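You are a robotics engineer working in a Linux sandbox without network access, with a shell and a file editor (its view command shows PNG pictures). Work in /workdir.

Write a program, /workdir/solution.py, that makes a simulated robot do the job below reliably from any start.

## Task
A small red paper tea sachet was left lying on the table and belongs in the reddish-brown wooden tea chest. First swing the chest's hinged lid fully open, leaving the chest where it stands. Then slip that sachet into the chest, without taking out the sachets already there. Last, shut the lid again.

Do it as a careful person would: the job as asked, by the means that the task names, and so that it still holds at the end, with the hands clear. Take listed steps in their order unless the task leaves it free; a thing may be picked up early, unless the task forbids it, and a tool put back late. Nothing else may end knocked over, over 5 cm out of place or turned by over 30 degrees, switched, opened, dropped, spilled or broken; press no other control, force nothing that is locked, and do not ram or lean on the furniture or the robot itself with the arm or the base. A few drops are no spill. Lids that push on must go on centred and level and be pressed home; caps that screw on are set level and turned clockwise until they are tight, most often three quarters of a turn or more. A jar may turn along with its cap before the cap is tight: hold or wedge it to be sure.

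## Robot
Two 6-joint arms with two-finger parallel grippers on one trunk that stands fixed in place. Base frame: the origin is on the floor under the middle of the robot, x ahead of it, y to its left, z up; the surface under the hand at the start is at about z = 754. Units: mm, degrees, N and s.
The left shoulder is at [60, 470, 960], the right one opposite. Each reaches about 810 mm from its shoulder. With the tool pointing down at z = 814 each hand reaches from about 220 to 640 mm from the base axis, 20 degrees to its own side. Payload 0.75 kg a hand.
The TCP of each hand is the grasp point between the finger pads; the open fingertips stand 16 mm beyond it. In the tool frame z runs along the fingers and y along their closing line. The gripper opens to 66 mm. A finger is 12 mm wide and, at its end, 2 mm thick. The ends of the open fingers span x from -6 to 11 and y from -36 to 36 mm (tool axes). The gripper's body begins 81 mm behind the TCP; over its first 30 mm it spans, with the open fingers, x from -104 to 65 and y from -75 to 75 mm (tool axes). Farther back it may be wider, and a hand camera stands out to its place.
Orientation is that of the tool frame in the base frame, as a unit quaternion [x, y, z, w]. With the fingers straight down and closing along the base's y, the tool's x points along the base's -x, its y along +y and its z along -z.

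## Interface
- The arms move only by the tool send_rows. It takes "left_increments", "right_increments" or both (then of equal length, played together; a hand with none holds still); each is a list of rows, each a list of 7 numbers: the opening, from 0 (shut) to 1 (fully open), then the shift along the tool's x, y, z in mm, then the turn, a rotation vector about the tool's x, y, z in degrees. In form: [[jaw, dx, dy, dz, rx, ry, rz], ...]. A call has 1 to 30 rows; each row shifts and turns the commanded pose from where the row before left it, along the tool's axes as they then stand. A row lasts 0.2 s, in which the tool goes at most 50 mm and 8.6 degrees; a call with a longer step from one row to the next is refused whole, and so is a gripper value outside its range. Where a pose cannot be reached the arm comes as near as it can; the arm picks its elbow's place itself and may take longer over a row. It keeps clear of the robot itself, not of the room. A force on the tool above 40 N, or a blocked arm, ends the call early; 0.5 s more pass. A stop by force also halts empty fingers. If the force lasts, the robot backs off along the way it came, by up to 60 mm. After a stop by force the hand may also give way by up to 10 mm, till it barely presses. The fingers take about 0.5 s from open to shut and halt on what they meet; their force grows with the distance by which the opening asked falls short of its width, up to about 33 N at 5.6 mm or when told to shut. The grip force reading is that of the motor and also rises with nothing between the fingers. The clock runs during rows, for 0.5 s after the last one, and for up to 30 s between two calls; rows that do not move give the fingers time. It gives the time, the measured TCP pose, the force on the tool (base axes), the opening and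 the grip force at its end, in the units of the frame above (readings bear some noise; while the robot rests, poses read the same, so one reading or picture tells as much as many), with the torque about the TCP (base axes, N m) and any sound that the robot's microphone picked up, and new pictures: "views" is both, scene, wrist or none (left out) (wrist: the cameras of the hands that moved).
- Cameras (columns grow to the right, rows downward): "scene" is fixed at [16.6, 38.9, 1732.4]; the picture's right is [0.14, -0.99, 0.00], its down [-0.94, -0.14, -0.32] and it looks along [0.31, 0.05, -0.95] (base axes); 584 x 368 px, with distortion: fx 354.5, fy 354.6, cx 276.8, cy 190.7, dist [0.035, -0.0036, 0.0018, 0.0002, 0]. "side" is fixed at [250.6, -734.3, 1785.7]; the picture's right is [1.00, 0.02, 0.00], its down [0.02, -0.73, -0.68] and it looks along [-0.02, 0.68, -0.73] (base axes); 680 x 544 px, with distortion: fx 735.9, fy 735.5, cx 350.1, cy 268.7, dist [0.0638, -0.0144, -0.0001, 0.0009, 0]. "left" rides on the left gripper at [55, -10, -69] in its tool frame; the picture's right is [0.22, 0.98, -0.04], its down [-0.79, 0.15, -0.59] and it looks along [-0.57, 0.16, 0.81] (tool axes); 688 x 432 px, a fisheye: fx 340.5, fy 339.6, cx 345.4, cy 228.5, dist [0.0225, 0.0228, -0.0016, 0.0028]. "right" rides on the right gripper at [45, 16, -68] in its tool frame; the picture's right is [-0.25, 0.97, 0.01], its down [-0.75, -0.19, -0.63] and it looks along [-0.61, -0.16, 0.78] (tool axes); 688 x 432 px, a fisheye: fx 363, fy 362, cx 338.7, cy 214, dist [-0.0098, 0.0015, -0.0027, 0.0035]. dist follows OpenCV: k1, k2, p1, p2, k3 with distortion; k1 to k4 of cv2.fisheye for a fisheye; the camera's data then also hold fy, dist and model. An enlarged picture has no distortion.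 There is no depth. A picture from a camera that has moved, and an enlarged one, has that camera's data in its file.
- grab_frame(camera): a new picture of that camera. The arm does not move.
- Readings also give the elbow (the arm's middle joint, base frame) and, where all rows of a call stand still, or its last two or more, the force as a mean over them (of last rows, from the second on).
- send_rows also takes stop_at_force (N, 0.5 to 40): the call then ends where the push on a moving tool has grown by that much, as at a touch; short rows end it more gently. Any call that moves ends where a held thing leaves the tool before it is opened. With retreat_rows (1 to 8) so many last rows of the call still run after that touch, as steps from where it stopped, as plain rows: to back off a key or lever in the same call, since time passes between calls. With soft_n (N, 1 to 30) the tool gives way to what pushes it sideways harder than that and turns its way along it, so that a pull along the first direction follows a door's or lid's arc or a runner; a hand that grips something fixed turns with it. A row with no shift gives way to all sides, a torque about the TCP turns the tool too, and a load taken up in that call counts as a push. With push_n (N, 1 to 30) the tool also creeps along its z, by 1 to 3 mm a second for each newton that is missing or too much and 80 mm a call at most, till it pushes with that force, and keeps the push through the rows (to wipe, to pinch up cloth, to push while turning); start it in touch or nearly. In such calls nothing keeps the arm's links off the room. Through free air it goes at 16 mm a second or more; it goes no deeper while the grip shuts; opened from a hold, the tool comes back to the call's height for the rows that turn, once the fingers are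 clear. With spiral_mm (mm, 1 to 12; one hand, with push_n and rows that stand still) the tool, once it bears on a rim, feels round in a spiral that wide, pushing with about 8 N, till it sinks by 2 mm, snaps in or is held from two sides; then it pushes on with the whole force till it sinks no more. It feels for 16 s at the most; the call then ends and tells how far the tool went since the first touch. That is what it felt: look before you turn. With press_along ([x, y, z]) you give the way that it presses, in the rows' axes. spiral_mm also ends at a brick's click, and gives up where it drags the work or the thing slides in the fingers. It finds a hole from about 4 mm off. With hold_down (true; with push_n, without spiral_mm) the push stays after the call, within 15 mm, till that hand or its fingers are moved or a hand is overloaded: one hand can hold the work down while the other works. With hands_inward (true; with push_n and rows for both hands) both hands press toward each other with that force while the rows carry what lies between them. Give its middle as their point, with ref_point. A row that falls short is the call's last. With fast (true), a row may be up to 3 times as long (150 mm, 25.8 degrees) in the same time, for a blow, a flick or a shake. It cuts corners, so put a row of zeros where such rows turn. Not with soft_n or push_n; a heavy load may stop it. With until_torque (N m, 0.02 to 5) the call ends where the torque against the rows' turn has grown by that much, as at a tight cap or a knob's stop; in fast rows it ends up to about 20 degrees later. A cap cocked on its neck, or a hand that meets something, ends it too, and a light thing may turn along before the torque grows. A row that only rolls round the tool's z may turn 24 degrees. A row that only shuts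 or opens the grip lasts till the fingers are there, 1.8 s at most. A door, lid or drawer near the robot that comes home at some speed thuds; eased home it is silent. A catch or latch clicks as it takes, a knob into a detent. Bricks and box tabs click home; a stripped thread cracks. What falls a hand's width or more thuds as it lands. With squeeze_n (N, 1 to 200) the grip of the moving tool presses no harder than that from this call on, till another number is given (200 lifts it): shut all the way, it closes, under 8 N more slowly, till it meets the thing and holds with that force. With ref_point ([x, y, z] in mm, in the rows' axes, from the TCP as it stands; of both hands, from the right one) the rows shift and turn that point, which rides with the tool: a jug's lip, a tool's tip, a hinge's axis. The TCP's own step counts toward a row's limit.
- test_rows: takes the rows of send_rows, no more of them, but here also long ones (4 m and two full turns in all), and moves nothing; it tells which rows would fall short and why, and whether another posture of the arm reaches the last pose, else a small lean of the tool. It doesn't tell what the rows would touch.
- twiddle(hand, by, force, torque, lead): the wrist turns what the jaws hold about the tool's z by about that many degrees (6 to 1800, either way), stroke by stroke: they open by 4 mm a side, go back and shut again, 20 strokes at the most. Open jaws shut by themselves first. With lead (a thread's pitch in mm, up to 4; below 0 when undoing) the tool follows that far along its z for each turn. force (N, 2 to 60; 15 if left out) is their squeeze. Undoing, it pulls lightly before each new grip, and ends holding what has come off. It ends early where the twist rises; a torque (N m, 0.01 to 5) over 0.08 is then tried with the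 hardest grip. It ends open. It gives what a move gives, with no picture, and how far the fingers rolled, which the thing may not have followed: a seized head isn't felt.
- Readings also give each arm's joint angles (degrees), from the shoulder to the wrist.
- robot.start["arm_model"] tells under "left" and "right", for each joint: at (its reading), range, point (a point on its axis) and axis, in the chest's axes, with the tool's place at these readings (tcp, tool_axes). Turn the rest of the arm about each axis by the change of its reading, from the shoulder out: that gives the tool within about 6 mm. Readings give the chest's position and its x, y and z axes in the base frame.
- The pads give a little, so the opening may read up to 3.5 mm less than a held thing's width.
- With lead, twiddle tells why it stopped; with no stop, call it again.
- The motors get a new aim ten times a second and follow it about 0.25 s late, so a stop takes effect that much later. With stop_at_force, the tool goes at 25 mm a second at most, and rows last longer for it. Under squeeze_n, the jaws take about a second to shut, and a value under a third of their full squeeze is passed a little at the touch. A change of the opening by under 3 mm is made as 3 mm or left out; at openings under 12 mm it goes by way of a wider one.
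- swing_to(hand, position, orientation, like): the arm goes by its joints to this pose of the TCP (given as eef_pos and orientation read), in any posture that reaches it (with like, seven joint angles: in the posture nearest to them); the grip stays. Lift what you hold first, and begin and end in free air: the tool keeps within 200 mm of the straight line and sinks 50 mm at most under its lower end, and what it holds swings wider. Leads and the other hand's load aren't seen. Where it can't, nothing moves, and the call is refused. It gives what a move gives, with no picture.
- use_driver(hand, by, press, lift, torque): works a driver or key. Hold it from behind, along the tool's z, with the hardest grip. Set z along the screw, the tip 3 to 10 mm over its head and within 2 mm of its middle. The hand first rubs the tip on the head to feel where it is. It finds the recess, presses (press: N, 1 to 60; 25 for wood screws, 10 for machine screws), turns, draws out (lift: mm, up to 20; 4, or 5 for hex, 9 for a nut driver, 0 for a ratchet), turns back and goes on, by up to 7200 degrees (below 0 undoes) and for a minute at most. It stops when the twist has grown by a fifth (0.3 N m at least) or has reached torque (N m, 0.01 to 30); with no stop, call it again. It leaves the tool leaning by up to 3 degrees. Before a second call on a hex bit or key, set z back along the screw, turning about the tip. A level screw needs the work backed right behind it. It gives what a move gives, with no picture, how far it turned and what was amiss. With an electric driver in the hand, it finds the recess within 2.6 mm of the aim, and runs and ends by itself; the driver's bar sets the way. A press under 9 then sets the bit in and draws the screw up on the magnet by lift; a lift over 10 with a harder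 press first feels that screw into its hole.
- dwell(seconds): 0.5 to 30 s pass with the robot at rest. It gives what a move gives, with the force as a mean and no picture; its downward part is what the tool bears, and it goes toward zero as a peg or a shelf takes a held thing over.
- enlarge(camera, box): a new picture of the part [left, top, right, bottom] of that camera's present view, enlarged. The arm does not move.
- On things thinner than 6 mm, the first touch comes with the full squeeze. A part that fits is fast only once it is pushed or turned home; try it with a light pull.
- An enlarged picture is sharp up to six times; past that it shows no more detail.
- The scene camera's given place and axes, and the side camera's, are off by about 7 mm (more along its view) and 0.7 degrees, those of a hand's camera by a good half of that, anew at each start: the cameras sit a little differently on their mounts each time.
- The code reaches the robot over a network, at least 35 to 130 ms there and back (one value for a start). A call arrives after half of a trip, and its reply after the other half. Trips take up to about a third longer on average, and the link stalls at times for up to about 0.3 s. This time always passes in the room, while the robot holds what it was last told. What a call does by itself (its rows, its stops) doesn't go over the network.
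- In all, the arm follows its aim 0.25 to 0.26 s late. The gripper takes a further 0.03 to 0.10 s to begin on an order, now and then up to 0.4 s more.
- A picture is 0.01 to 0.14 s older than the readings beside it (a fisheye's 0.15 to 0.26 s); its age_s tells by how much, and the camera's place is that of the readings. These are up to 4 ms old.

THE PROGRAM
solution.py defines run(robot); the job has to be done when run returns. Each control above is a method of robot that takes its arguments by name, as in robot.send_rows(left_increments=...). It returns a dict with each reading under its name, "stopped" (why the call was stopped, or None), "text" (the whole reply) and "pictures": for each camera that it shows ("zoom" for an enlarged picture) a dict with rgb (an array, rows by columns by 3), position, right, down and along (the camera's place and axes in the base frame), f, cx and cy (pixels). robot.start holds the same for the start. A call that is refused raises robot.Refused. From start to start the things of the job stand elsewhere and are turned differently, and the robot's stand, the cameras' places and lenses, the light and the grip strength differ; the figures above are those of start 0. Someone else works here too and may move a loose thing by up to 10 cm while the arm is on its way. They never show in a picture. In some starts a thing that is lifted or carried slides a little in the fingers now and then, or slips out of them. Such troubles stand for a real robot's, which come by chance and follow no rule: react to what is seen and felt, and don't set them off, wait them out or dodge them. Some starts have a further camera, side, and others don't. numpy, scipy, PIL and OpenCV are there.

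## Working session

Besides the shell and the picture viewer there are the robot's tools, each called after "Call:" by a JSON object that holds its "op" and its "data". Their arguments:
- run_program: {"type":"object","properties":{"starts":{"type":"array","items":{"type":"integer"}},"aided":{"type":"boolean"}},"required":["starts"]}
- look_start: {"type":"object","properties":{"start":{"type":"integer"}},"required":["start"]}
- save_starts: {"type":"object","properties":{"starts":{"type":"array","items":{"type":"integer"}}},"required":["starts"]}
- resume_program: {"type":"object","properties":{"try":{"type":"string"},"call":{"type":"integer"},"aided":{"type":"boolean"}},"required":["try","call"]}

Start 0 reads:
clock: 0.0
left_eef_pos: [346.1, 235.7, 1057.4]
left_orientation: [0.001, 1.0, 0.004, -0.004]
left_wrist_force: [0.1, -0.2, 0.0]
left_torque: [-0.01, 0.01, 0.0]
left_opening: 66.0
left_grasp_force: 0.1
left_joint angles: [39.3, 2.4, 0.0, 87.6, 0.0, 90.6, 39.2]
left_elbow: [116.1, 424.0, 1257.1]
right_eef_pos: [284.6, -58.0, 1080.1]
right_orientation: [0.0, 1.0, -0.006, -0.003]
right_wrist_force: [-0.6, -0.6, 0.0]
right_torque: [-0.02, 0.01, 0.02]
right_opening: 66.0
right_grasp_force: 0.0
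right_joint angles: [61.4, 25.1, 0.0, 50.8, 0.0, 104.9, 61.4]
right_elbow: [147.1, -310.9, 1207.1]
chest position: [0.1, -0.1, 960.1]
chest axes: [[1.0, 0.0, 0.0], [0.0, 1.0, 0.0], [0.0, 0.0, 1.0]]
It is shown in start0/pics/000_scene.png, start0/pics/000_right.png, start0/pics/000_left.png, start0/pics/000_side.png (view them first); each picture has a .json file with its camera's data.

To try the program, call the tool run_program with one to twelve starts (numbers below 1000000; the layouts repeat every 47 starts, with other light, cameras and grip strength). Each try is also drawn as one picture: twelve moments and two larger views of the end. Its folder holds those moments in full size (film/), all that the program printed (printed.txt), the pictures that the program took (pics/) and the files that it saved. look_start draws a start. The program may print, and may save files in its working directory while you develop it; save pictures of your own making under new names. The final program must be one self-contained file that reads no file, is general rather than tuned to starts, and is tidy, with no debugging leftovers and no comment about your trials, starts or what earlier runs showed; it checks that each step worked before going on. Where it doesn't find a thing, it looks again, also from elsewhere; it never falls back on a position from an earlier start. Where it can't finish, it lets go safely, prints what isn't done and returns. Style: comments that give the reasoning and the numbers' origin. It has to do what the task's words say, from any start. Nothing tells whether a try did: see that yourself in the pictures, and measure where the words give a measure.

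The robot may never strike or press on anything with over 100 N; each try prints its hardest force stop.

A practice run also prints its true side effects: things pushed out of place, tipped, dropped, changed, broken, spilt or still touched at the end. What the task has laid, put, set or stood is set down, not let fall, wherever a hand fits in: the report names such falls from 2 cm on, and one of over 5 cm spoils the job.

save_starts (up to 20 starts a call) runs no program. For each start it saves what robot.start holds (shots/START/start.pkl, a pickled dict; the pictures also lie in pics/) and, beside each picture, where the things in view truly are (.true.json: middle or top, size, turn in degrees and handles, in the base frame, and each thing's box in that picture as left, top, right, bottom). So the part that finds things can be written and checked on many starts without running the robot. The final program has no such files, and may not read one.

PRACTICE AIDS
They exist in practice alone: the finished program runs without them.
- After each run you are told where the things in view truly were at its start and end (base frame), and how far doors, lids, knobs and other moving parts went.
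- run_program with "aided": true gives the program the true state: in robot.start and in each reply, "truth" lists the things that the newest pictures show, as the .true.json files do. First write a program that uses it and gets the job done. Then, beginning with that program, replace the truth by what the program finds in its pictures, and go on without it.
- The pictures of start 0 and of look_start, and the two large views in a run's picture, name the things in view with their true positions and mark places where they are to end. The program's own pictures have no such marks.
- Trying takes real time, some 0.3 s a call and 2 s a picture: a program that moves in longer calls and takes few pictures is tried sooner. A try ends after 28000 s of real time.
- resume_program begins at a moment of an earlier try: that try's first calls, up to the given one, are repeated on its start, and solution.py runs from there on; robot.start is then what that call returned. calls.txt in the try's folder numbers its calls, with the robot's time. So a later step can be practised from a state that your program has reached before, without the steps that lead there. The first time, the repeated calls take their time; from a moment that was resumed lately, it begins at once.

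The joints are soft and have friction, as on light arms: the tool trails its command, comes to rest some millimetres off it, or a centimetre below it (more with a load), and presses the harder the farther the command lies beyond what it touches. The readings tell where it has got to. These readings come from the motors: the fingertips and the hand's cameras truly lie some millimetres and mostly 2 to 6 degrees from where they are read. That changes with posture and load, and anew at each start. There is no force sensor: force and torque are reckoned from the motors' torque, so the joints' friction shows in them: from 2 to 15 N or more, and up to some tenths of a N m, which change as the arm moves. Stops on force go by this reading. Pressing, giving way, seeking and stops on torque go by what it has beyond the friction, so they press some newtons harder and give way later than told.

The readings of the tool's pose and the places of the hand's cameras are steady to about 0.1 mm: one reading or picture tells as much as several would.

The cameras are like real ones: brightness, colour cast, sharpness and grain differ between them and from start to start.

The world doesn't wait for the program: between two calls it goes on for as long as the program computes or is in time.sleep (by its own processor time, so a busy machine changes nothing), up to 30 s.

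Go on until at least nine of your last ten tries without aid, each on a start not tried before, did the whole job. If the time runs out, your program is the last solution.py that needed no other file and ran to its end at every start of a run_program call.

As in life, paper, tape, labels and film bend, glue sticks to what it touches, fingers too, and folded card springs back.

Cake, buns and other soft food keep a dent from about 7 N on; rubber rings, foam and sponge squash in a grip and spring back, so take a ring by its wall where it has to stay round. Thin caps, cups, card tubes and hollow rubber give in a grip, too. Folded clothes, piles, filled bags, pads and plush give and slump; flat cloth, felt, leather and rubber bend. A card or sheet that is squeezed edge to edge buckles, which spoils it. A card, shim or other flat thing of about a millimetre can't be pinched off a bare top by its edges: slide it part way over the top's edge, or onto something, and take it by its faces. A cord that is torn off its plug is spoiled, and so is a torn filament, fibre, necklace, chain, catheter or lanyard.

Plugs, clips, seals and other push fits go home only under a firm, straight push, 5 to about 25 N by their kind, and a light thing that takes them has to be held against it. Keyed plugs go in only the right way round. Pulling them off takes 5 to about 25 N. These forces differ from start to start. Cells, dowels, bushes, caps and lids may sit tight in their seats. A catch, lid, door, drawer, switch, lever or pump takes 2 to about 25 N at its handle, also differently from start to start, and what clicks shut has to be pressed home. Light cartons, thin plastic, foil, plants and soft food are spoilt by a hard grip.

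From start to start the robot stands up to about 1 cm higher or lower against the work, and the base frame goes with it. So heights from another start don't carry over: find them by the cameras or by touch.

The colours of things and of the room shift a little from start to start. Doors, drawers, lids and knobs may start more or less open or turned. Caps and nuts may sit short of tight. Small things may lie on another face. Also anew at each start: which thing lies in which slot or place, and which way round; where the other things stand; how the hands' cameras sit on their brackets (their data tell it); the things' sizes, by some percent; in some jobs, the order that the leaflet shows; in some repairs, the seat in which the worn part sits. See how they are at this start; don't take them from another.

```bash
cd /workdir; ls -laR . | head -50; cat start0/pics/*.json; nproc; free -g; python3 -c "import cv2, scipy, numpy; print(cv2.__version__, scipy.__version__, numpy.__version__)"; pip list 2>/dev/null
```

```text
.:
total 16
drwxr-xr-x  4 agent agent 4096 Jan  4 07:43 .
drwxr-xr-x 22 root  root  4096 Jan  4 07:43 ..
drwxr-xr-x  2 agent agent 4096 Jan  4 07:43 pics
drwxr-xr-x  3 agent agent 4096 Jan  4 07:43 start0

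./pics:
total 8
drwxr-xr-x 2 agent agent 4096 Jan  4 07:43 .
drwxr-xr-x 4 agent agent 4096 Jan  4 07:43 ..

./start0:
total 12
drwxr-xr-x 3 agent agent 4096 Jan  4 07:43 .
drwxr-xr-x 4 agent agent 4096 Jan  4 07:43 ..
drwxr-xr-x 2 agent agent 4096 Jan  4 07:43 pics

./start0/pics:
total 1548
drwxr-xr-x 2 agent agent   4096 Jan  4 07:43 .
drwxr-xr-x 3 agent agent   4096 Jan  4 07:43 ..
-rw-r--r-- 1 agent agent    271 Jan  1  1970 000_left.json
-rw-r--r-- 1 agent agent 392936 Jan  1  1970 000_left.png
-rw-r--r-- 1 agent agent    274 Jan  1  1970 000_right.json
-rw-r--r-- 1 agent agent 372159 Jan  1  1970 000_right.png
-rw-r--r-- 1 agent agent    270 Jan  1  1970 000_scene.json
-rw-r--r-- 1 agent agent 346383 Jan  1  1970 000_scene.png
-rw-r--r-- 1 agent agent    275 Jan  1  1970 000_side.json
-rw-r--r-- 1 agent agent 446256 Jan  1  1970 000_side.png
{"position": [292.4, 224.8, 1127.3], "right": [-0.214, 0.9754, 0.0529], "down": [0.7978, 0.1432, 0.5857], "along": [0.5637, 0.1675, -0.8088], "f": 340.5, "cx": 345.4, "cy": 228.5, "fy": 339.6, "dist": [0.0225, 0.0228, -0.0016, 0.0028], "model": "fisheye", "age_s": 0.197}{"position": [239.3, -40.6, 1148.3], "right": [0.2475, 0.9687, -0.0209], "down": [0.757, -0.1799, 0.6282], "along": [0.6047, -0.1713, -0.7778], "f": 363.0, "cx": 338.7, "cy": 214.0, "fy": 362.0, "dist": [-0.0098, 0.0015, -0.0027, 0.0035], "model": "fisheye", "age_s": 0.234}{"position": [16.6, 38.9, 1732.4], "right": [0.144, -0.9896, 0.0], "down": [-0.9391, -0.1366, -0.3154], "along": [0.3122, 0.0454, -0.9489], "f": 354.5, "cx": 276.8, "cy": 190.7, "fy": 354.6, "dist": [0.035, -0.0036, 0.0018, 0.0002, 0], "model": "radial", "age_s": 0.129}{"position": [250.6, -734.3, 1785.7], "right": [0.9997, 0.0237, 0.0], "down": [0.0174, -0.7329, -0.6801], "along": [-0.0161, 0.6799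, -0.7331], "f": 735.9, "cx": 350.1, "cy": 268.7, "fy": 735.5, "dist": [0.0638, -0.0144, -0.0001, 0.0009, 0], "model": "radial", "age_s": 0.118}2
               total        used        free      shared  buff/cache   available
Mem:               3           0           3           0           0           3
Swap:              0           0           0
4.12.0 1.16.1 2.3.5
```

View /workdir/start0/pics/000_scene.png

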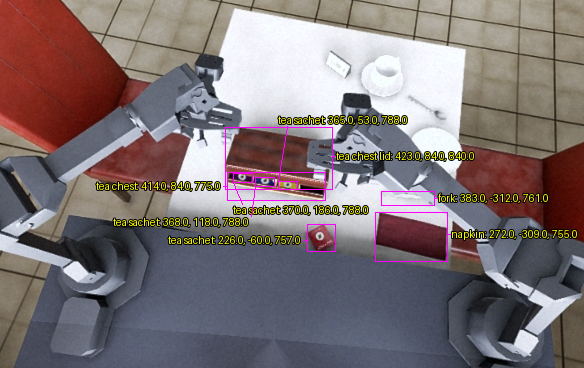

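View /workdir/start0/pics/000_right.png

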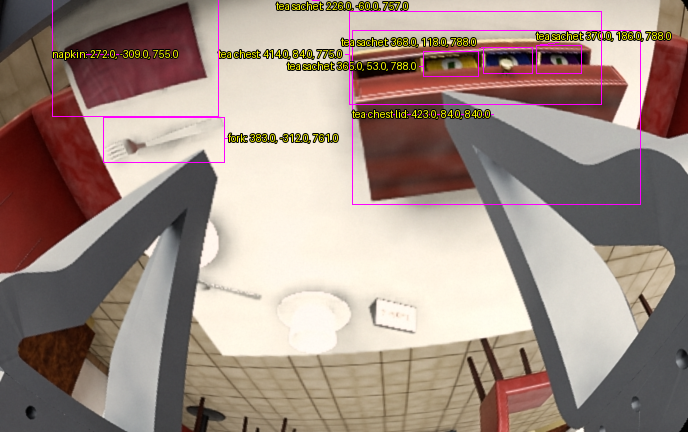

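View /workdir/start0/pics/000_left.png

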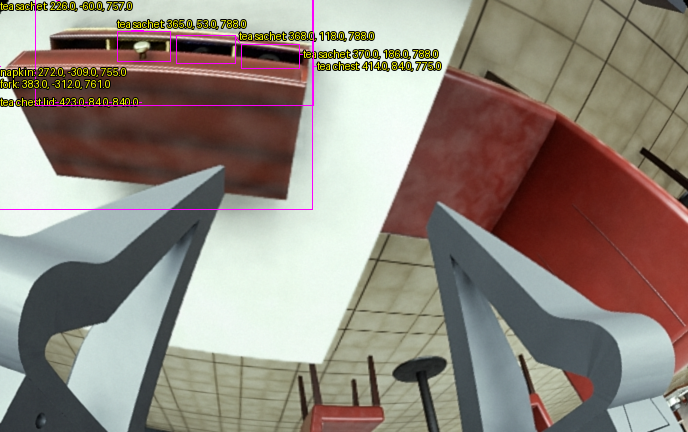

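View /workdir/start0/pics/000_side.png

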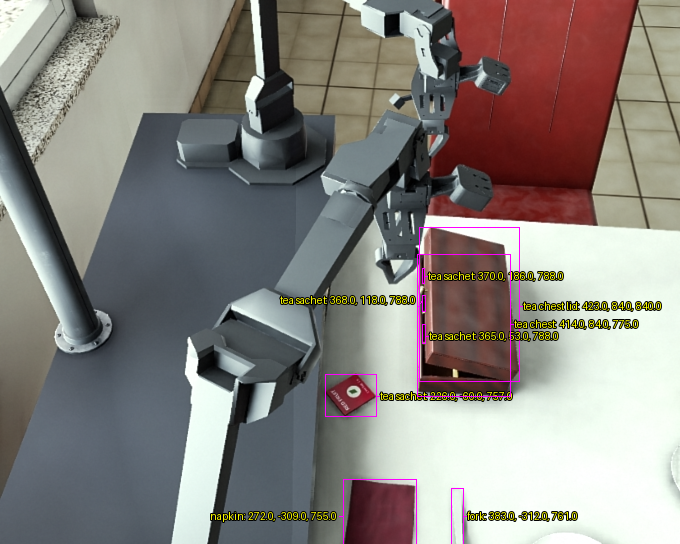

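Call:
{"op": "save_starts", "data": {"starts": [0,1,2,3,4,5,6,7,8,9,10,11,12,13,14,15,16,17,18,19]}}

```text
shots/0: start.pkl, pics/000_scene.true.json, pics/000_right.true.json, pics/000_left.true.json, pics/000_side.true.json
shots/1: start.pkl, pics/000_scene.true.json, pics/000_right.true.json, pics/000_left.true.json, pics/000_side.true.json
shots/2: start.pkl, pics/000_scene.true.json, pics/000_right.true.json, pics/000_left.true.json, pics/000_side.true.json
shots/3: start.pkl, pics/000_scene.true.json, pics/000_right.true.json, pics/000_left.true.json, pics/000_side.true.json
shots/4: start.pkl, pics/000_scene.true.json, pics/000_right.true.json, pics/000_left.true.json, pics/000_side.true.json
shots/5: start.pkl, pics/000_scene.true.json, pics/000_right.true.json, pics/000_left.true.json, pics/000_side.true.json
shots/6: start.pkl, pics/000_scene.true.json, pics/000_right.true.json, pics/000_left.true.json, pics/000_side.true.json
shots/7: start.pkl, pics/000_scene.true.json, pics/000_right.true.json, pics/000_left.true.json, pics/000_side.true.json
shots/8: start.pkl, pics/000_scene.true.json, pics/000_right.true.json, pics/000_left.true.json, pics/000_side.true.json
shots/9: start.pkl, pics/000_scene.true.json, pics/000_right.true.json, pics/000_left.true.json, pics/000_side.true.json
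shots/10: start.pkl, pics/000_scene.true.json, pics/000_right.true.json, pics/000_left.true.json, pics/000_side.true.json
shots/11: start.pkl, pics/000_scene.true.json, pics/000_right.true.json, pics/000_left.true.json, pics/000_side.true.json
shots/12: start.pkl, pics/000_scene.true.json, pics/000_right.true.json, pics/000_left.true.json, pics/000_side.true.json
shots/13: start.pkl, pics/000_scene.true.json, pics/000_right.true.json, pics/000_left.true.json, pics/000_side.true.json
shots/14: start.pkl, pics/000_scene.true.json, pics/000_right.true.json, pics/000_left.true.json, pics/000_side.true.json
shots/15: start.pkl, pics/000_scene.true.json, pics/000_right.true.json, pics/000_left.true.json, pics/000_side.true.json
shots/16: start.pkl, pics/000_scene.true.json, pics/000_right.true.json, pics/000_left.true.json, pics/000_side.true.json
shots/17: start.pkl, pics/000_scene.true.json, pics/000_right.true.json, pics/000_left.true.json, pics/000_side.true.json
shots/18: start.pkl, pics/000_scene.true.json, pics/000_right.true.json, pics/000_left.true.json, pics/000_side.true.json
shots/19: start.pkl, pics/000_scene.true.json, pics/000_right.true.json, pics/000_left.true.json, pics/000_side.true.json
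```

```bash
cd /workdir; ls shots/0 shots/0/pics; cat shots/0/pics/000_scene.true.json; echo; python3 -c "
import pickle
d=pickle.load(open('shots/0/start.pkl','rb'))
for k,v in d.items():
    if k=='pictures':
        for c,p in v.items(): print(c,{a:(b if a!='rgb' else b.shape) for a,b in p.items()})
    else: print(k,repr(v))
"
```

```text
shots/0:
pics
start.pkl

shots/0/pics:
000_left.json
000_left.png
000_left.true.json
000_right.json
000_right.png
000_right.true.json
000_scene.json
000_scene.png
000_scene.true.json
000_side.json
000_side.png
000_side.true.json
{"time_s": 0.0, "things": [{"name": "tea chest lid", "centre": [423.0, 84.0, 840.0], "handles": [[342.0, 86.0, 853.0]], "moves": "turns", "axis": [0.03, 1.0, 0.0], "pivot": [486.0, 81.0, 796.0], "now": 16.2, "shut_open": [0.0, 92.0], "box": [225, 127, 332, 189]}, {"name": "tea sachet", "centre": [226.0, -60.0, 757.0], "size": [56.0, 63.0, 5.0], "yaw": 127.0, "tilt": 0, "foot_top_z": [754.0, 759.0], "box": [307, 224, 335, 251]}, {"name": "tea sachet", "centre": [370.0, 186.0, 788.0], "size": [56.0, 63.0, 5.0], "yaw": -92.0, "tilt": 58, "foot_top_z": [760.0, 816.0], "box": [233, 173, 252, 182]}, {"name": "tea sachet", "centre": [368.0, 118.0, 788.0], "size": [56.0, 63.0, 5.0], "yaw": -92.0, "tilt": 58, "foot_top_z": [760.0, 816.0], "box": [255, 177, 274, 186]}, {"name": "tea sachet", "centre": [365.0, 53.0, 788.0], "size": [56.0, 63.0, 5.0], "yaw": -92.0, "tilt": 58, "foot_top_z": [760.0, 816.0], "box": [278, 181, 297, 189]}, {"name": "tea chest", "centre": [414.0, 84.0, 775.0], "size": [278.0, 144.0, 42.0], "yaw": -92.0, "tilt": 0, "foot_top_z": [754.0, 796.0], "box": [227, 172, 325, 200]}, {"name": "napkin", "centre": [272.0, -309.0, 755.0], "corners": [[309.0, -406.0, 755.0], [326.0, -217.0, 755.0], [232.0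, -210.0, 755.0], [215.0, -400.0, 755.0]], "top_z": 760.0, "own_corners": [[326.0, -217.0, 755.0], [325.0, -218.0, 756.0], [307.0, -406.0, 756.0], [309.0, -406.0, 755.0]], "lies_open": 0.52, "box": [375, 212, 447, 261]}, {"name": "fork", "centre": [383.0, -312.0, 761.0], "size": [185.0, 24.0, 13.0], "yaw": -92.0, "tilt": 0, "foot_top_z": [754.0, 767.0], "box": [381, 191, 434, 205]}]}
stopped None
text 'clock: 0.0\nleft_eef_pos: [346.1, 235.7, 1057.4]\nleft_orientation: [0.001, 1.0, 0.004, -0.004]\nleft_wrist_force: [0.1, -0.2, 0.0]\nleft_torque: [-0.01, 0.01, 0.0]\nleft_opening: 66.0\nleft_grasp_force: 0.1\nleft_joint angles: [39.3, 2.4, 0.0, 87.6, 0.0, 90.6, 39.2]\nleft_elbow: [116.1, 424.0, 1257.1]\nright_eef_pos: [284.6, -58.0, 1080.1]\nright_orientation: [0.0, 1.0, -0.006, -0.003]\nright_wrist_force: [-0.6, -0.6, 0.0]\nright_torque: [-0.02, 0.01, 0.02]\nright_opening: 66.0\nright_grasp_force: 0.0\nright_joint angles: [61.4, 25.1, 0.0, 50.8, 0.0, 104.9, 61.4]\nright_elbow: [147.1, -310.9, 1207.1]\nchest position: [0.1, -0.1, 960.1]\nchest axes: [[1.0, 0.0, 0.0], [0.0, 1.0, 0.0], [0.0, 0.0, 1.0]]'
clock 0.0
left_eef_pos [346.1, 235.7, 1057.4]
left_orientation [0.001, 1.0, 0.004, -0.004]
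left_wrist_force [0.1, -0.2, 0.0]
left_torque [-0.01, 0.01, 0.0]
left_opening 66.0
left_grasp_force 0.1
left_joint angles [39.3, 2.4, 0.0, 87.6, 0.0, 90.6, 39.2]
left_elbow [116.1, 424.0, 1257.1]
right_eef_pos [284.6, -58.0, 1080.1]
right_orientation [0.0, 1.0, -0.006, -0.003]
right_wrist_force [-0.6, -0.6, 0.0]
right_torque [-0.02, 0.01, 0.02]
right_opening 66.0
right_grasp_force 0.0
right_joint angles [61.4, 25.1, 0.0, 50.8, 0.0, 104.9, 61.4]
right_elbow [147.1, -310.9, 1207.1]
chest position [0.1, -0.1, 960.1]
chest axes [[1.0, 0.0, 0.0], [0.0, 1.0, 0.0], [0.0, 0.0, 1.0]]
scene {'position': array([  16.6,   38.9, 1732.4]), 'right': array([ 0.144 , -0.9896,  0.    ]), 'down': array([-0.9391, -0.1366, -0.3154]), 'along': array([ 0.3122,  0.0454, -0.9489]), 'f': 354.5, 'cx': 276.8, 'cy': 190.7, 'fy': 354.6, 'dist': array([ 0.035 , -0.0036,  0.0018,  0.0002,  0.    ]), 'model': 'radial', 'age_s': 0.129, 'rgb': (368, 584, 3)}
right {'position': array([ 239.3,  -40.6, 1148.3]), 'right': array([ 0.2475,  0.9687, -0.0209]), 'down': array([ 0.757 , -0.1799,  0.6282]), 'along': array([ 0.6047, -0.1713, -0.7778]), 'f': 363.0, 'cx': 338.7, 'cy': 214.0, 'fy': 362.0, 'dist': array([-0.0098,  0.0015, -0.0027,  0.0035]), 'model': 'fisheye', 'age_s': 0.234, 'rgb': (432, 688, 3)}
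left {'position': array([ 292.4,  224.8, 1127.3]), 'right': array([-0.214 ,  0.9754,  0.0529]), 'down': array([0.7978, 0.1432, 0.5857]), 'along': array([ 0.5637,  0.1675, -0.8088]), 'f': 340.5, 'cx': 345.4, 'cy': 228.5, 'fy': 339.6, 'dist': array([ 0.0225,  0.0228, -0.0016,  0.0028]), 'model': 'fisheye', 'age_s': 0.197, 'rgb': (432, 688, 3)}
side {'position': array([ 250.6, -734.3, 1785.7]), 'right': array([0.9997, 0.0237, 0.    ]), 'down': array([ 0.0174, -0.7329, -0.6801]), 'along': array([-0.0161,  0.6799, -0.7331]), 'f': 735.9, 'cx': 350.1, 'cy': 268.7, 'fy': 735.5, 'dist': array([ 0.0638, -0.0144, -0.0001,  0.0009,  0.    ]), 'model': 'radial', 'age_s': 0.118, 'rgb': (544, 680, 3)}
arm_model {'left': {'at': [39.33, 2.4, 0.0, 87.61, 0.01, 90.63, 39.21], 'range': [[-175.0, 175.0], [-104.0, 70.0], [0.0, 0.0], [2.0, 178.0], [-175.0, 175.0], [-105.0, 126.0], [-175.0, 175.0]], 'point': [[60.0, 470.0, -48.1], [60.0, 470.0, 0.0], [60.0, 470.0, 0.0], [115.7, 424.3, 297.2], [270.4, 297.6, 297.2], [347.8, 234.2, 297.2], [346.9, 234.9, 192.5]], 'axis': [[0.0, 0.0, -1.0], [0.6338, 0.7735, 0.0], [0.0, 0.0, 0.0], [0.6338, 0.7735, 0.0], [-0.7735, 0.6338, 0.0002], [0.6338, 0.7735, -0.0001], [0.0087, -0.007, 0.9999]], 'slides': [False, False, False, False, False, False, False], 'tcp': [346.1, 235.6, 97.5], 'tool_axes': [[-1.0, 0.0012, 0.0079], [0.0013, 1.0, 0.007], [-0.0079, 0.007, -0.9999]]}, 'right': {'at': [61.42, 25.07, 0.0, 50.8, -0.01, 104.9, 61.36], 'range': [[-175.0, 175.0], [-104.0, 70.0], [0.0, 0.0], [2.0, 178.0], [-175.0, 175.0], [-105.0, 126.0], [-175.0, 175.0]], 'point': [[60.0, -470.0, -48.0], [60.0, -470.0, 0.0], [60.0, -470.0, 0.0], [146.6, -311.0, 246.5], [239.4, -140.7, 295.4], [285.8, -55.5, 319.8], [285.1, -56.8, 215.1]], 'axis': [[0.0, 0.0, 1.0], [-0.8782, 0.4784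, 0.0], [0.0, 0.0, 0.0], [-0.8782, 0.4784, 0.0], [0.4639, 0.8516, 0.2443], [-0.8782, 0.4784, -0.0001], [-0.0063, -0.0118, -0.9999]], 'slides': [False, False, False, False, False, False, False], 'tcp': [284.6, -57.9, 120.1], 'tool_axes': [[-1.0, -0.0002, 0.0055], [-0.0002, 0.9999, -0.0118], [-0.0055, -0.0118, -0.9999]]}}
```

Call:
{"op": "save_starts", "data": {"starts": [20,21,22,23,24,25,26,27,28,29,30,31,32,33,34,35,36,37,38,39]}}

```text
shots/20: start.pkl, pics/000_scene.true.json, pics/000_right.true.json, pics/000_left.true.json, pics/000_side.true.json
shots/21: start.pkl, pics/000_scene.true.json, pics/000_right.true.json, pics/000_left.true.json, pics/000_side.true.json
shots/22: start.pkl, pics/000_scene.true.json, pics/000_right.true.json, pics/000_left.true.json, pics/000_side.true.json
shots/23: start.pkl, pics/000_scene.true.json, pics/000_right.true.json, pics/000_left.true.json, pics/000_side.true.json
shots/24: start.pkl, pics/000_scene.true.json, pics/000_right.true.json, pics/000_left.true.json, pics/000_side.true.json
shots/25: start.pkl, pics/000_scene.true.json, pics/000_right.true.json, pics/000_left.true.json, pics/000_side.true.json
shots/26: start.pkl, pics/000_scene.true.json, pics/000_right.true.json, pics/000_left.true.json, pics/000_side.true.json
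shots/27: start.pkl, pics/000_scene.true.json, pics/000_right.true.json, pics/000_left.true.json, pics/000_side.true.json
shots/28: start.pkl, pics/000_scene.true.json, pics/000_right.true.json, pics/000_left.true.json, pics/000_side.true.json
shots/29: start.pkl, pics/000_scene.true.json, pics/000_right.true.json, pics/000_left.true.json, pics/000_side.true.json
shots/30: start.pkl, pics/000_scene.true.json, pics/000_right.true.json, pics/000_left.true.json, pics/000_side.true.json
shots/31: start.pkl, pics/000_scene.true.json, pics/000_right.true.json, pics/000_left.true.json, pics/000_side.true.json
shots/32: start.pkl, pics/000_scene.true.json, pics/000_right.true.json, pics/000_left.true.json, pics/000_side.true.json
shots/33: start.pkl, pics/000_scene.true.json, pics/000_right.true.json, pics/000_left.true.json, pics/000_side.true.json
shots/34: start.pkl, pics/000_scene.true.json, pics/000_right.true.json, pics/000_left.true.json, pics/000_side.true.json
shots/35: start.pkl, pics/000_scene.true.json, pics/000_right.true.json, pics/000_left.true.json, pics/000_side.true.json
shots/36: start.pkl, pics/000_scene.true.json, pics/000_right.true.json, pics/000_left.true.json, pics/000_side.true.json
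shots/37: start.pkl, pics/000_scene.true.json, pics/000_right.true.json, pics/000_left.true.json, pics/000_side.true.json
shots/38: start.pkl, pics/000_scene.true.json, pics/000_right.true.json, pics/000_left.true.json, pics/000_side.true.json
shots/39: start.pkl, pics/000_scene.true.json, pics/000_right.true.json, pics/000_left.true.json, pics/000_side.true.json
```

Call:
{"op": "save_starts", "data": {"starts": [40,41,42,43,44,45,46,47,48,49,50,51,52,53,54,55,56,57,58,59]}}

```text
shots/40: start.pkl, pics/000_scene.true.json, pics/000_right.true.json, pics/000_left.true.json, pics/000_side.true.json
shots/41: start.pkl, pics/000_scene.true.json, pics/000_right.true.json, pics/000_left.true.json, pics/000_side.true.json
shots/42: start.pkl, pics/000_scene.true.json, pics/000_right.true.json, pics/000_left.true.json, pics/000_side.true.json
shots/43: start.pkl, pics/000_scene.true.json, pics/000_right.true.json, pics/000_left.true.json, pics/000_side.true.json
shots/44: start.pkl, pics/000_scene.true.json, pics/000_right.true.json, pics/000_left.true.json, pics/000_side.true.json
shots/45: start.pkl, pics/000_scene.true.json, pics/000_right.true.json, pics/000_left.true.json, pics/000_side.true.json
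shots/46: start.pkl, pics/000_scene.true.json, pics/000_right.true.json, pics/000_left.true.json, pics/000_side.true.json
shots/47: start.pkl, pics/000_scene.true.json, pics/000_right.true.json, pics/000_left.true.json, pics/000_side.true.json
shots/48: start.pkl, pics/000_scene.true.json, pics/000_right.true.json, pics/000_left.true.json, pics/000_side.true.json
shots/49: start.pkl, pics/000_scene.true.json, pics/000_right.true.json, pics/000_left.true.json, pics/000_side.true.json
shots/50: start.pkl, pics/000_scene.true.json, pics/000_right.true.json, pics/000_left.true.json, pics/000_side.true.json
shots/51: start.pkl, pics/000_scene.true.json, pics/000_right.true.json, pics/000_left.true.json, pics/000_side.true.json
shots/52: start.pkl, pics/000_scene.true.json, pics/000_right.true.json, pics/000_left.true.json, pics/000_side.true.json
shots/53: start.pkl, pics/000_scene.true.json, pics/000_right.true.json, pics/000_left.true.json, pics/000_side.true.json
shots/54: start.pkl, pics/000_scene.true.json, pics/000_right.true.json, pics/000_left.true.json, pics/000_side.true.json
shots/55: start.pkl, pics/000_scene.true.json, pics/000_right.true.json, pics/000_left.true.json, pics/000_side.true.json
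shots/56: start.pkl, pics/000_scene.true.json, pics/000_right.true.json, pics/000_left.true.json, pics/000_side.true.json
shots/57: start.pkl, pics/000_scene.true.json, pics/000_right.true.json, pics/000_left.true.json, pics/000_side.true.json
shots/58: start.pkl, pics/000_scene.true.json, pics/000_right.true.json, pics/000_left.true.json, pics/000_side.true.json
shots/59: start.pkl, pics/000_scene.true.json, pics/000_right.true.json, pics/000_left.true.json, pics/000_side.true.json
```

```bash
cd /workdir; cat > /tmp/tab.py <<'E'
import json,pickle,glob,os
for s in range(60):
    th={}
    allt=[]
    for f in glob.glob(f'shots/{s}/pics/*.true.json'):
        for t in json.load(open(f))['things']:
            k=(t['name'],tuple(t.get('centre',t.get('top',[]))))
            th[k]=t
    d=pickle.load(open(f'shots/{s}/start.pkl','rb'))
    ch=[t for t in th.values() if t['name']=='tea chest'][0]
    lid=[t for t in th.values() if t['name']=='tea chest lid'][0]
    sa=[t for t in th.values() if t['name']=='tea sachet' and t['tilt'] in (0,180,1,179)]
    print(s,'side' in d['pictures'],ch['centre'],ch['size'],ch['yaw'],'lid',lid['now'],lid['shut_open'],lid['handles'],'S',[(t['centre'],t['size'],t['yaw'],t['tilt']) for t in sa],sorted(set(k[0] for k in th)-{'tea chest','tea chest lid','tea sachet'}))
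E
python3 /tmp/tab.py
```

```text
0 True [414.0, 84.0, 775.0] [278.0, 144.0, 42.0] -92.0 lid 16.2 [0.0, 92.0] [[342.0, 86.0, 853.0]] S [([226.0, -60.0, 757.0], [56.0, 63.0, 5.0], 127.0, 0)] ['fork', 'napkin']
1 True [446.0, 225.0, 767.0] [291.0, 150.0, 44.0] -83.0 lid -0.0 [0.0, 92.0] [[361.0, 215.0, 804.0]] S [([282.0, 7.0, 748.0], [58.0, 66.0, 5.0], -33.0, 0)] ['bread plate', 'fork', 'napkin']
2 True [484.0, 72.0, 769.0] [306.0, 158.0, 46.0] -83.0 lid -0.0 [0.0, 92.0] [[395.0, 60.0, 807.0]] S [([331.0, 56.0, 748.0], [61.0, 69.0, 5.0], -168.0, 0)] ['bread plate', 'fork', 'napkin']
3 True [543.0, 155.0, 780.0] [287.0, 148.0, 43.0] -85.0 lid -0.0 [0.0, 92.0] [[458.0, 147.0, 816.0]] S [([376.0, 5.0, 761.0], [57.0, 65.0, 5.0], -87.0, 0)] ['fork', 'napkin']
4 True [472.0, 234.0, 764.0] [320.0, 165.0, 48.0] -76.0 lid 14.9 [0.0, 92.0] [[390.0, 213.0, 849.0]] S [([330.0, 90.0, 743.0], [64.0, 73.0, 5.0], 70.0, 0)] ['bread plate', 'fork', 'napkin', 'teaspoon']
5 True [432.0, 97.0, 778.0] [324.0, 168.0, 49.0] -70.0 lid 17.5 [0.0, 92.0] [[354.0, 68.0, 872.0]] S [([268.0, -98.0, 757.0], [65.0, 74.0, 5.0], 94.0, 0)] ['fork', 'napkin']
6 True [486.0, 119.0, 777.0] [294.0, 152.0, 44.0] -86.0 lid 9.8 [0.0, 92.0] [[404.0, 113.0, 841.0]] S [([268.0, -76.0, 757.0], [59.0, 67.0, 5.0], 74.0, 0)] ['fork', 'napkin']
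7 True [382.0, 22.0, 761.0] [284.0, 147.0, 43.0] -96.0 lid 7.6 [0.0, 92.0] [[301.0, 30.0, 818.0]] S [([224.0, 3.0, 742.0], [57.0, 64.0, 5.0], -172.0, 0)] ['bread plate', 'fork', 'napkin']
8 True [482.0, 326.0, 763.0] [289.0, 150.0, 43.0] -91.0 lid 12.4 [0.0, 92.0] [[404.0, 328.0, 833.0]] S [([353.0, 129.0, 744.0], [58.0, 66.0, 5.0], -61.0, 0)] ['bread plate', 'fork', 'napkin']Traceback (most recent call last):
  File "/tmp/tab.py", line 10, in <module>
    ch=[t for t in th.values() if t['name']=='tea chest'][0]
       ~~~~~~~~~~~~~~~~~~~~~~~~~~~~~~~~~~~~~~~~~~~~~~~~~~^^^
IndexError: list index out of range
```

```bash
cd /workdir; cat > /tmp/tab.py <<'E'
import json,pickle,glob,os
for s in range(60):
    th={}
    allt=[]
    for f in glob.glob(f'shots/{s}/pics/*.true.json'):
        for t in json.load(open(f))['things']:
            k=(t['name'],tuple(t.get('centre',t.get('top',[]))))
            th[k]=t
    d=pickle.load(open(f'shots/{s}/start.pkl','rb'))
    ch=([t for t in th.values() if t['name']=='tea chest']+[dict(centre=0,size=0,yaw=0)])[0]
    lid=[t for t in th.values() if t['name']=='tea chest lid'][0]
    sa=[t for t in th.values() if t['name']=='tea sachet' and t['tilt'] in (0,180,1,179)]
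    I=lambda v:[int(x) for x in v] if v else v
    print(s,int('side' in d['pictures']),I(ch['centre']),I(ch['size']),ch['yaw'],'lid',lid['now'],lid['shut_open'][1],I(lid['handles'][0]),'S',[(I(t['centre']),I(t['size']),t['yaw'],t['tilt']) for t in sa],''.join(n[0] for n in sorted(set(k[0] for k in th)-{'tea chest','tea chest lid','tea sachet'})), I(d['left_eef_pos']),I(d['right_eef_pos']))
E
python3 /tmp/tab.py
cat > /tmp/mont.py <<'E'
import sys,pickle,numpy as np,cv2
def mont(cam,ids,cols,out,sc=1):
    ims=[]
    for s in ids:
        d=pickle.load(open(f'shots/{s}/start.pkl','rb'))
        im=d['pictures'][cam]['rgb'][:,:,::-1].copy()
        im=cv2.resize(im,(int(584*sc),int(368*sc)) if cam=='scene' else (int(680*sc),int(544*sc)) if cam=='side' else (int(688*sc),int(432*sc)),interpolation=cv2.INTER_AREA)
        cv2.putText(im,str(s),(5,20),0,0.7,(0,255,255),2)
        ims.append(im)
    rows=[np.hstack(ims[i:i+cols]) for i in range(0,len(ims),cols)]
    cv2.imwrite(out,np.vstack(rows))
mont('scene',range(0,12),3,'/tmp/m0.png')
mont('scene',range(12,24),3,'/tmp/m1.png')
mont('side',range(0,9),3,'/tmp/m2.png',0.85)
E
python3 /tmp/mont.py
```

```text
0 1 [414, 84, 775] [278, 144, 42] -92.0 lid 16.2 92.0 [342, 86, 853] S [([226, -60, 757], [56, 63, 5], 127.0, 0)] fn [346, 235, 1057] [284, -58, 1080]
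1 1 [446, 225, 767] [291, 150, 44] -83.0 lid -0.0 92.0 [361, 215, 804] S [([282, 7, 748], [58, 66, 5], -33.0, 0)] bfn [358, 347, 1123] [289, -18, 1054]
2 1 [484, 72, 769] [306, 158, 46] -83.0 lid -0.0 92.0 [395, 60, 807] S [([331, 56, 748], [61, 69, 5], -168.0, 0)] bfn [311, 170, 1067] [280, -74, 1066]
3 1 [543, 155, 780] [287, 148, 43] -85.0 lid -0.0 92.0 [458, 147, 816] S [([376, 5, 761], [57, 65, 5], -87.0, 0)] fn [277, 220, 1147] [282, -65, 1065]
4 1 [472, 234, 764] [320, 165, 48] -76.0 lid 14.9 92.0 [390, 213, 849] S [([330, 90, 743], [64, 73, 5], 70.0, 0)] bfnt [291, 352, 1123] [395, -470, 1035]
5 1 [432, 97, 778] [324, 168, 49] -70.0 lid 17.5 92.0 [354, 68, 872] S [([268, -98, 757], [65, 74, 5], 94.0, 0)] fn [340, 244, 1089] [278, -83, 1122]
6 1 [486, 119, 777] [294, 152, 44] -86.0 lid 9.8 92.0 [404, 113, 841] S [([268, -76, 757], [59, 67, 5], 74.0, 0)] fn [419, 322, 1068] [279, -77, 1067]
7 1 [382, 22, 761] [284, 147, 43] -96.0 lid 7.6 92.0 [301, 30, 818] S [([224, 3, 742], [57, 64, 5], -172.0, 0)] bfn [304, 181, 1074] [333, -118, 1045]
8 1 [482, 326, 763] [289, 150, 43] -91.0 lid 12.4 92.0 [404, 328, 833] S [([353, 129, 744], [58, 66, 5], -61.0, 0)] bfn [347, 411, 1113] [395, -469, 1036]
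9 1 0 0 0 lid 15.4 92.0 [514, 41, 853] S [([437, -25, 749], [62, 70, 5], -112.0, 0)] fn [262, 125, 1121] [275, -92, 1069]
10 1 [487, 46, 779] [289, 149, 43] -87.0 lid 14.9 92.0 [411, 41, 856] S [([343, -143, 760], [58, 66, 5], 108.0, 0)] n [310, 171, 1115] [261, -125, 1110]
11 1 [462, 272, 776] [320, 165, 48] -85.0 lid -0.0 92.0 [367, 265, 816] S [([225, 56, 754], [64, 72, 5], 177.0, 0)] f [314, 394, 1121] [300, -470, 1158]
12 1 [585, 42, 781] [324, 167, 49] -97.0 lid 17.1 92.0 [502, 52, 874] S [([414, -132, 760], [65, 73, 5], -23.0, 0)] fn [314, 163, 1092] [315, -161, 1091]
13 1 [520, -3, 770] [300, 155, 45] -103.0 lid 6.2 92.0 [436, 18, 825] S [([352, -177, 750], [60, 68, 5], -106.0, 0)] fn [276, 89, 1064] [298, -191, 1104]
14 1 [452, 72, 775] [313, 162, 47] -83.0 lid 17.3 92.0 [372, 61, 864] S [([323, -34, 754], [63, 71, 5], -3.0, 0)] fn [350, 228, 1078] [270, -105, 1078]
15 1 [475, 74, 779] [310, 160, 46] -88.0 lid 13.4 92.0 [392, 71, 857] S [([232, -26, 758], [62, 70, 5], 62.0, 0)] fn [302, 183, 1079] [277, -86, 1078]
16 1 [458, 173, 765] [294, 152, 44] -45.0 lid 8.4 92.0 [399, 115, 826] S [([331, -122, 746], [59, 67, 5], 57.0, 0)]  [283, 211, 1151] [288, -26, 1055]
17 1 [474, 217, 769] [292, 151, 44] -93.0 lid -0.0 92.0 [388, 222, 806] S [([253, 76, 750], [58, 66, 5], 56.0, 0)] n [374, 352, 1100] [290, 1, 1056]
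18 1 [456, 85, 781] [320, 165, 48] -82.0 lid 9.7 92.0 [368, 73, 850] S [([300, 11, 759], [64, 73, 5], 145.0, 0)] fn [310, 171, 1126] [280, -74, 1086]
19 1 [562, 80, 774] [315, 163, 47] -79.0 lid -0.0 92.0 [471, 62, 813] S [([438, -73, 753], [63, 71, 5], 89.0, 0)] fn [354, 223, 1078] [273, -97, 1102]
20 1 [466, 135, 773] [296, 153, 44] -88.0 lid -0.0 92.0 [379, 132, 810] S [([301, 66, 753], [59, 67, 5], -58.0, 0)] f [332, 255, 1066] [288, -36, 1064]
21 1 [580, 34, 781] [309, 160, 46] -65.0 lid 15.1 92.0 [506, -1, 863] S [([398, -81, 760], [62, 70, 5], -139.0, 0)]  [274, 93, 1080] [269, -107, 1080]
22 1 [529, 129, 767] [297, 153, 45] -76.0 lid 11.9 92.0 [450, 110, 838] S [([287, -41, 748], [59, 67, 5], 90.0, 0)] fn [342, 240, 1099] [288, -35, 1059]
23 1 [465, 155, 763] [310, 160, 47] -79.0 lid -0.0 92.0 [375, 138, 802] S [([233, 44, 743], [62, 70, 5], 18.0, 0)] n [287, 207, 1120] [289, -19, 1063]
24 1 [480, 213, 778] [302, 156, 45] -70.0 lid -0.0 92.0 [396, 183, 816] S [([332, 14, 758], [60, 68, 5], 148.0, 0)] bfn [290, 301, 1157] [290, -11, 1072]
25 1 [545, 142, 770] [295, 152, 44] -115.0 lid -0.0 92.0 [466, 178, 807] S [([384, -7, 750], [59, 67, 5], -63.0, 0)] fn [282, 214, 1147] [281, -66, 1060]
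26 1 [542, 135, 769] [283, 146, 42] -108.0 lid -0.0 92.0 [463, 161, 804] S [([355, -1, 750], [57, 64, 5], 88.0, 0)] fn [336, 248, 1053] [283, -63, 1051]
27 1 [359, 116, 766] [297, 153, 44] -54.0 lid 9.1 92.0 [292, 68, 829] S [([344, -167, 747], [59, 67, 5], -29.0, 0)] n [308, 174, 1095] [286, -47, 1057]
28 1 [427, 245, 773] [296, 153, 44] -88.0 lid 11.6 92.0 [346, 242, 843] S [([230, 131, 754], [59, 67, 5], -63.0, 0)] bfnt [394, 427, 1094] [395, -471, 1036]
29 1 [431, 198, 777] [289, 149, 43] -86.0 lid -0.0 92.0 [346, 193, 813] S [([304, 59, 757], [58, 65, 5], -149.0, 0)] bfn [329, 357, 1101] [290, -13, 1063]
30 1 [468, 7, 771] [289, 149, 43] -105.0 lid -0.0 92.0 [385, 30, 807] S [([298, -41, 752], [58, 66, 5], 35.0, 0)] fn [272, 102, 1078] [270, -105, 1059]
31 1 [448, 52, 768] [298, 154, 45] -76.0 lid 9.6 92.0 [367, 32, 833] S [([320, -24, 749], [60, 67, 5], -152.0, 0)] bfn [354, 223, 1061] [276, -88, 1061]
32 1 [474, 240, 774] [281, 145, 42] -85.0 lid -0.0 92.0 [391, 233, 809] S [([318, 186, 755], [56, 64, 5], 101.0, 0)] bfnt [279, 421, 1094] [395, -469, 1036]
33 1 [426, 111, 778] [317, 164, 48] -90.0 lid 7.4 92.0 [336, 110, 840] S [([294, 33, 757], [63, 72, 5], -6.0, 0)] fn [338, 307, 1115] [284, -59, 1082]
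34 1 0 0 0 lid -0.0 92.0 [363, 304, 813] S [([296, 181, 754], [61, 69, 5], -34.0, 0)] bfn [307, 468, 1190] [395, -469, 1035]
35 1 [518, 197, 775] [315, 163, 47] -84.0 lid -0.0 92.0 [426, 188, 814] S [([403, 10, 754], [63, 71, 5], 128.0, 0)] n [302, 288, 1116] [290, -13, 1076]
36 1 [456, 289, 774] [293, 151, 44] -81.0 lid 16.3 92.0 [380, 277, 855] S [([330, 177, 754], [59, 66, 5], -75.0, 0)] bfn [270, 380, 1147] [395, -471, 1035]
37 1 [487, 37, 778] [283, 146, 42] -92.0 lid -0.0 92.0 [403, 40, 813] S [([352, -146, 759], [57, 64, 5], -34.0, 0)] n [265, 117, 1110] [270, -106, 1062]
38 1 [449, 127, 774] [312, 161, 47] -71.0 lid 11.5 92.0 [368, 100, 847] S [([318, -86, 753], [62, 71, 5], -75.0, 0)] fn [291, 202, 1103] [281, -72, 1075]
39 1 [594, 172, 780] [286, 148, 43] -84.0 lid -0.0 92.0 [510, 163, 816] S [([393, -27, 761], [57, 65, 5], 45.0, 0)] fn [350, 228, 1067] [282, -66, 1065]
40 1 [487, 113, 769] [324, 167, 49] -84.0 lid 14.2 92.0 [402, 104, 853] S [([334, -6, 747], [65, 73, 5], -65.0, 0)] fn [326, 262, 1105] [284, -58, 1076]
41 1 [463, 249, 778] [306, 158, 46] -83.0 lid 14.6 92.0 [383, 239, 858] S [([316, 114, 758], [61, 69, 5], -86.0, 0)] bfn [331, 340, 1078] [395, -471, 1036]
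42 1 [517, 32, 775] [283, 146, 42] -97.0 lid -0.0 92.0 [434, 43, 810] S [([220, -12, 756], [57, 64, 5], 151.0, 0)] fn [263, 122, 1099] [271, -103, 1059]
43 1 [580, 66, 781] [315, 163, 47] -73.0 lid 7.9 92.0 [494, 41, 844] S [([453, -110, 760], [63, 71, 5], 84.0, 0)]  [301, 186, 1085] [264, -119, 1128]
44 1 [467, 215, 776] [288, 149, 43] -83.0 lid -0.0 92.0 [383, 205, 812] S [([298, -23, 756], [58, 65, 5], 23.0, 0)] fn [315, 275, 1113] [289, -19, 1061]
45 1 [537, 203, 775] [309, 160, 46] -76.0 lid -0.0 92.0 [448, 181, 814] S [([245, 130, 754], [62, 70, 5], 86.0, 0)] fn [382, 347, 1076] [289, -19, 1074]
46 1 [502, 20, 782] [303, 156, 45] -98.0 lid -0.0 92.0 [413, 33, 820] S [([332, -59, 762], [61, 69, 5], 9.0, 0)] n [268, 110, 1078] [258, -132, 1123]
47 1 [414, 84, 775] [278, 144, 42] -92.0 lid 16.2 92.0 [342, 86, 853] S [([226, -60, 757], [56, 63, 5], 127.0, 0)] fn [354, 222, 1057] [283, -60, 1055]
48 1 [446, 225, 767] [291, 150, 44] -83.0 lid -0.0 92.0 [361, 215, 804] S [([282, 7, 748], [58, 66, 5], -33.0, 0)] bfnt [362, 340, 1096] [395, -469, 1035]
49 1 [484, 72, 769] [306, 158, 46] -83.0 lid -0.0 92.0 [395, 60, 807] S [([331, 55, 748], [61, 69, 5], -168.0, 0)] bfn [294, 197, 1105] [286, -49, 1065]
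50 1 [543, 155, 780] [287, 148, 43] -85.0 lid -0.0 92.0 [458, 147, 816] S [([376, 5, 761], [57, 65, 5], -87.0, 0)] fn [356, 220, 1067] [284, -55, 1065]
51 1 [472, 234, 764] [320, 165, 48] -76.0 lid 14.9 92.0 [390, 213, 849] S [([330, 90, 743], [64, 73, 5], 70.0, 0)] bfnt [335, 337, 1126] [395, -470, 1035]
52 1 [432, 97, 778] [324, 168, 49] -70.0 lid 17.5 92.0 [354, 68, 872] S [([268, -98, 757], [65, 74, 5], 94.0, 0)] fn [338, 246, 1089] [271, -102, 1126]
53 1 [486, 119, 777] [294, 152, 44] -86.0 lid 9.8 92.0 [404, 113, 841] S [([268, -76, 757], [59, 67, 5], 74.0, 0)] fn [278, 219, 1147] [279, -78, 1067]
54 1 [382, 22, 761] [284, 147, 43] -96.0 lid 7.6 92.0 [301, 30, 818] S [([224, 3, 742], [57, 64, 5], -172.0, 0)] bfn [326, 140, 1045] [280, -72, 1046]
55 1 [482, 326, 763] [289, 150, 43] -91.0 lid 12.4 92.0 [404, 328, 833] S [([353, 129, 744], [58, 66, 5], -61.0, 0)] bfn [307, 380, 1138] [395, -469, 1036]
56 1 0 0 0 lid 15.4 92.0 [514, 41, 853] S [([437, -25, 749], [62, 70, 5], -112.0, 0)] fn [266, 117, 1071] [280, -74, 1069]
57 1 [487, 46, 779] [289, 149, 43] -87.0 lid 14.9 92.0 [411, 41, 856] S [([343, -143, 760], [58, 66, 5], 108.0, 0)] n [271, 102, 1066] [267, -112, 1067]
58 1 0 0 0 lid -0.0 92.0 [367, 265, 816] S [([225, 56, 754], [64, 72, 5], 177.0, 0)] f [262, 326, 1201] [300, -470, 1157]
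59 1 0 0 0 lid 17.1 92.0 [502, 52, 874] S [([414, -132, 760], [65, 73, 5], -23.0, 0)]  [268, 111, 1129] [276, -88, 1119]
```

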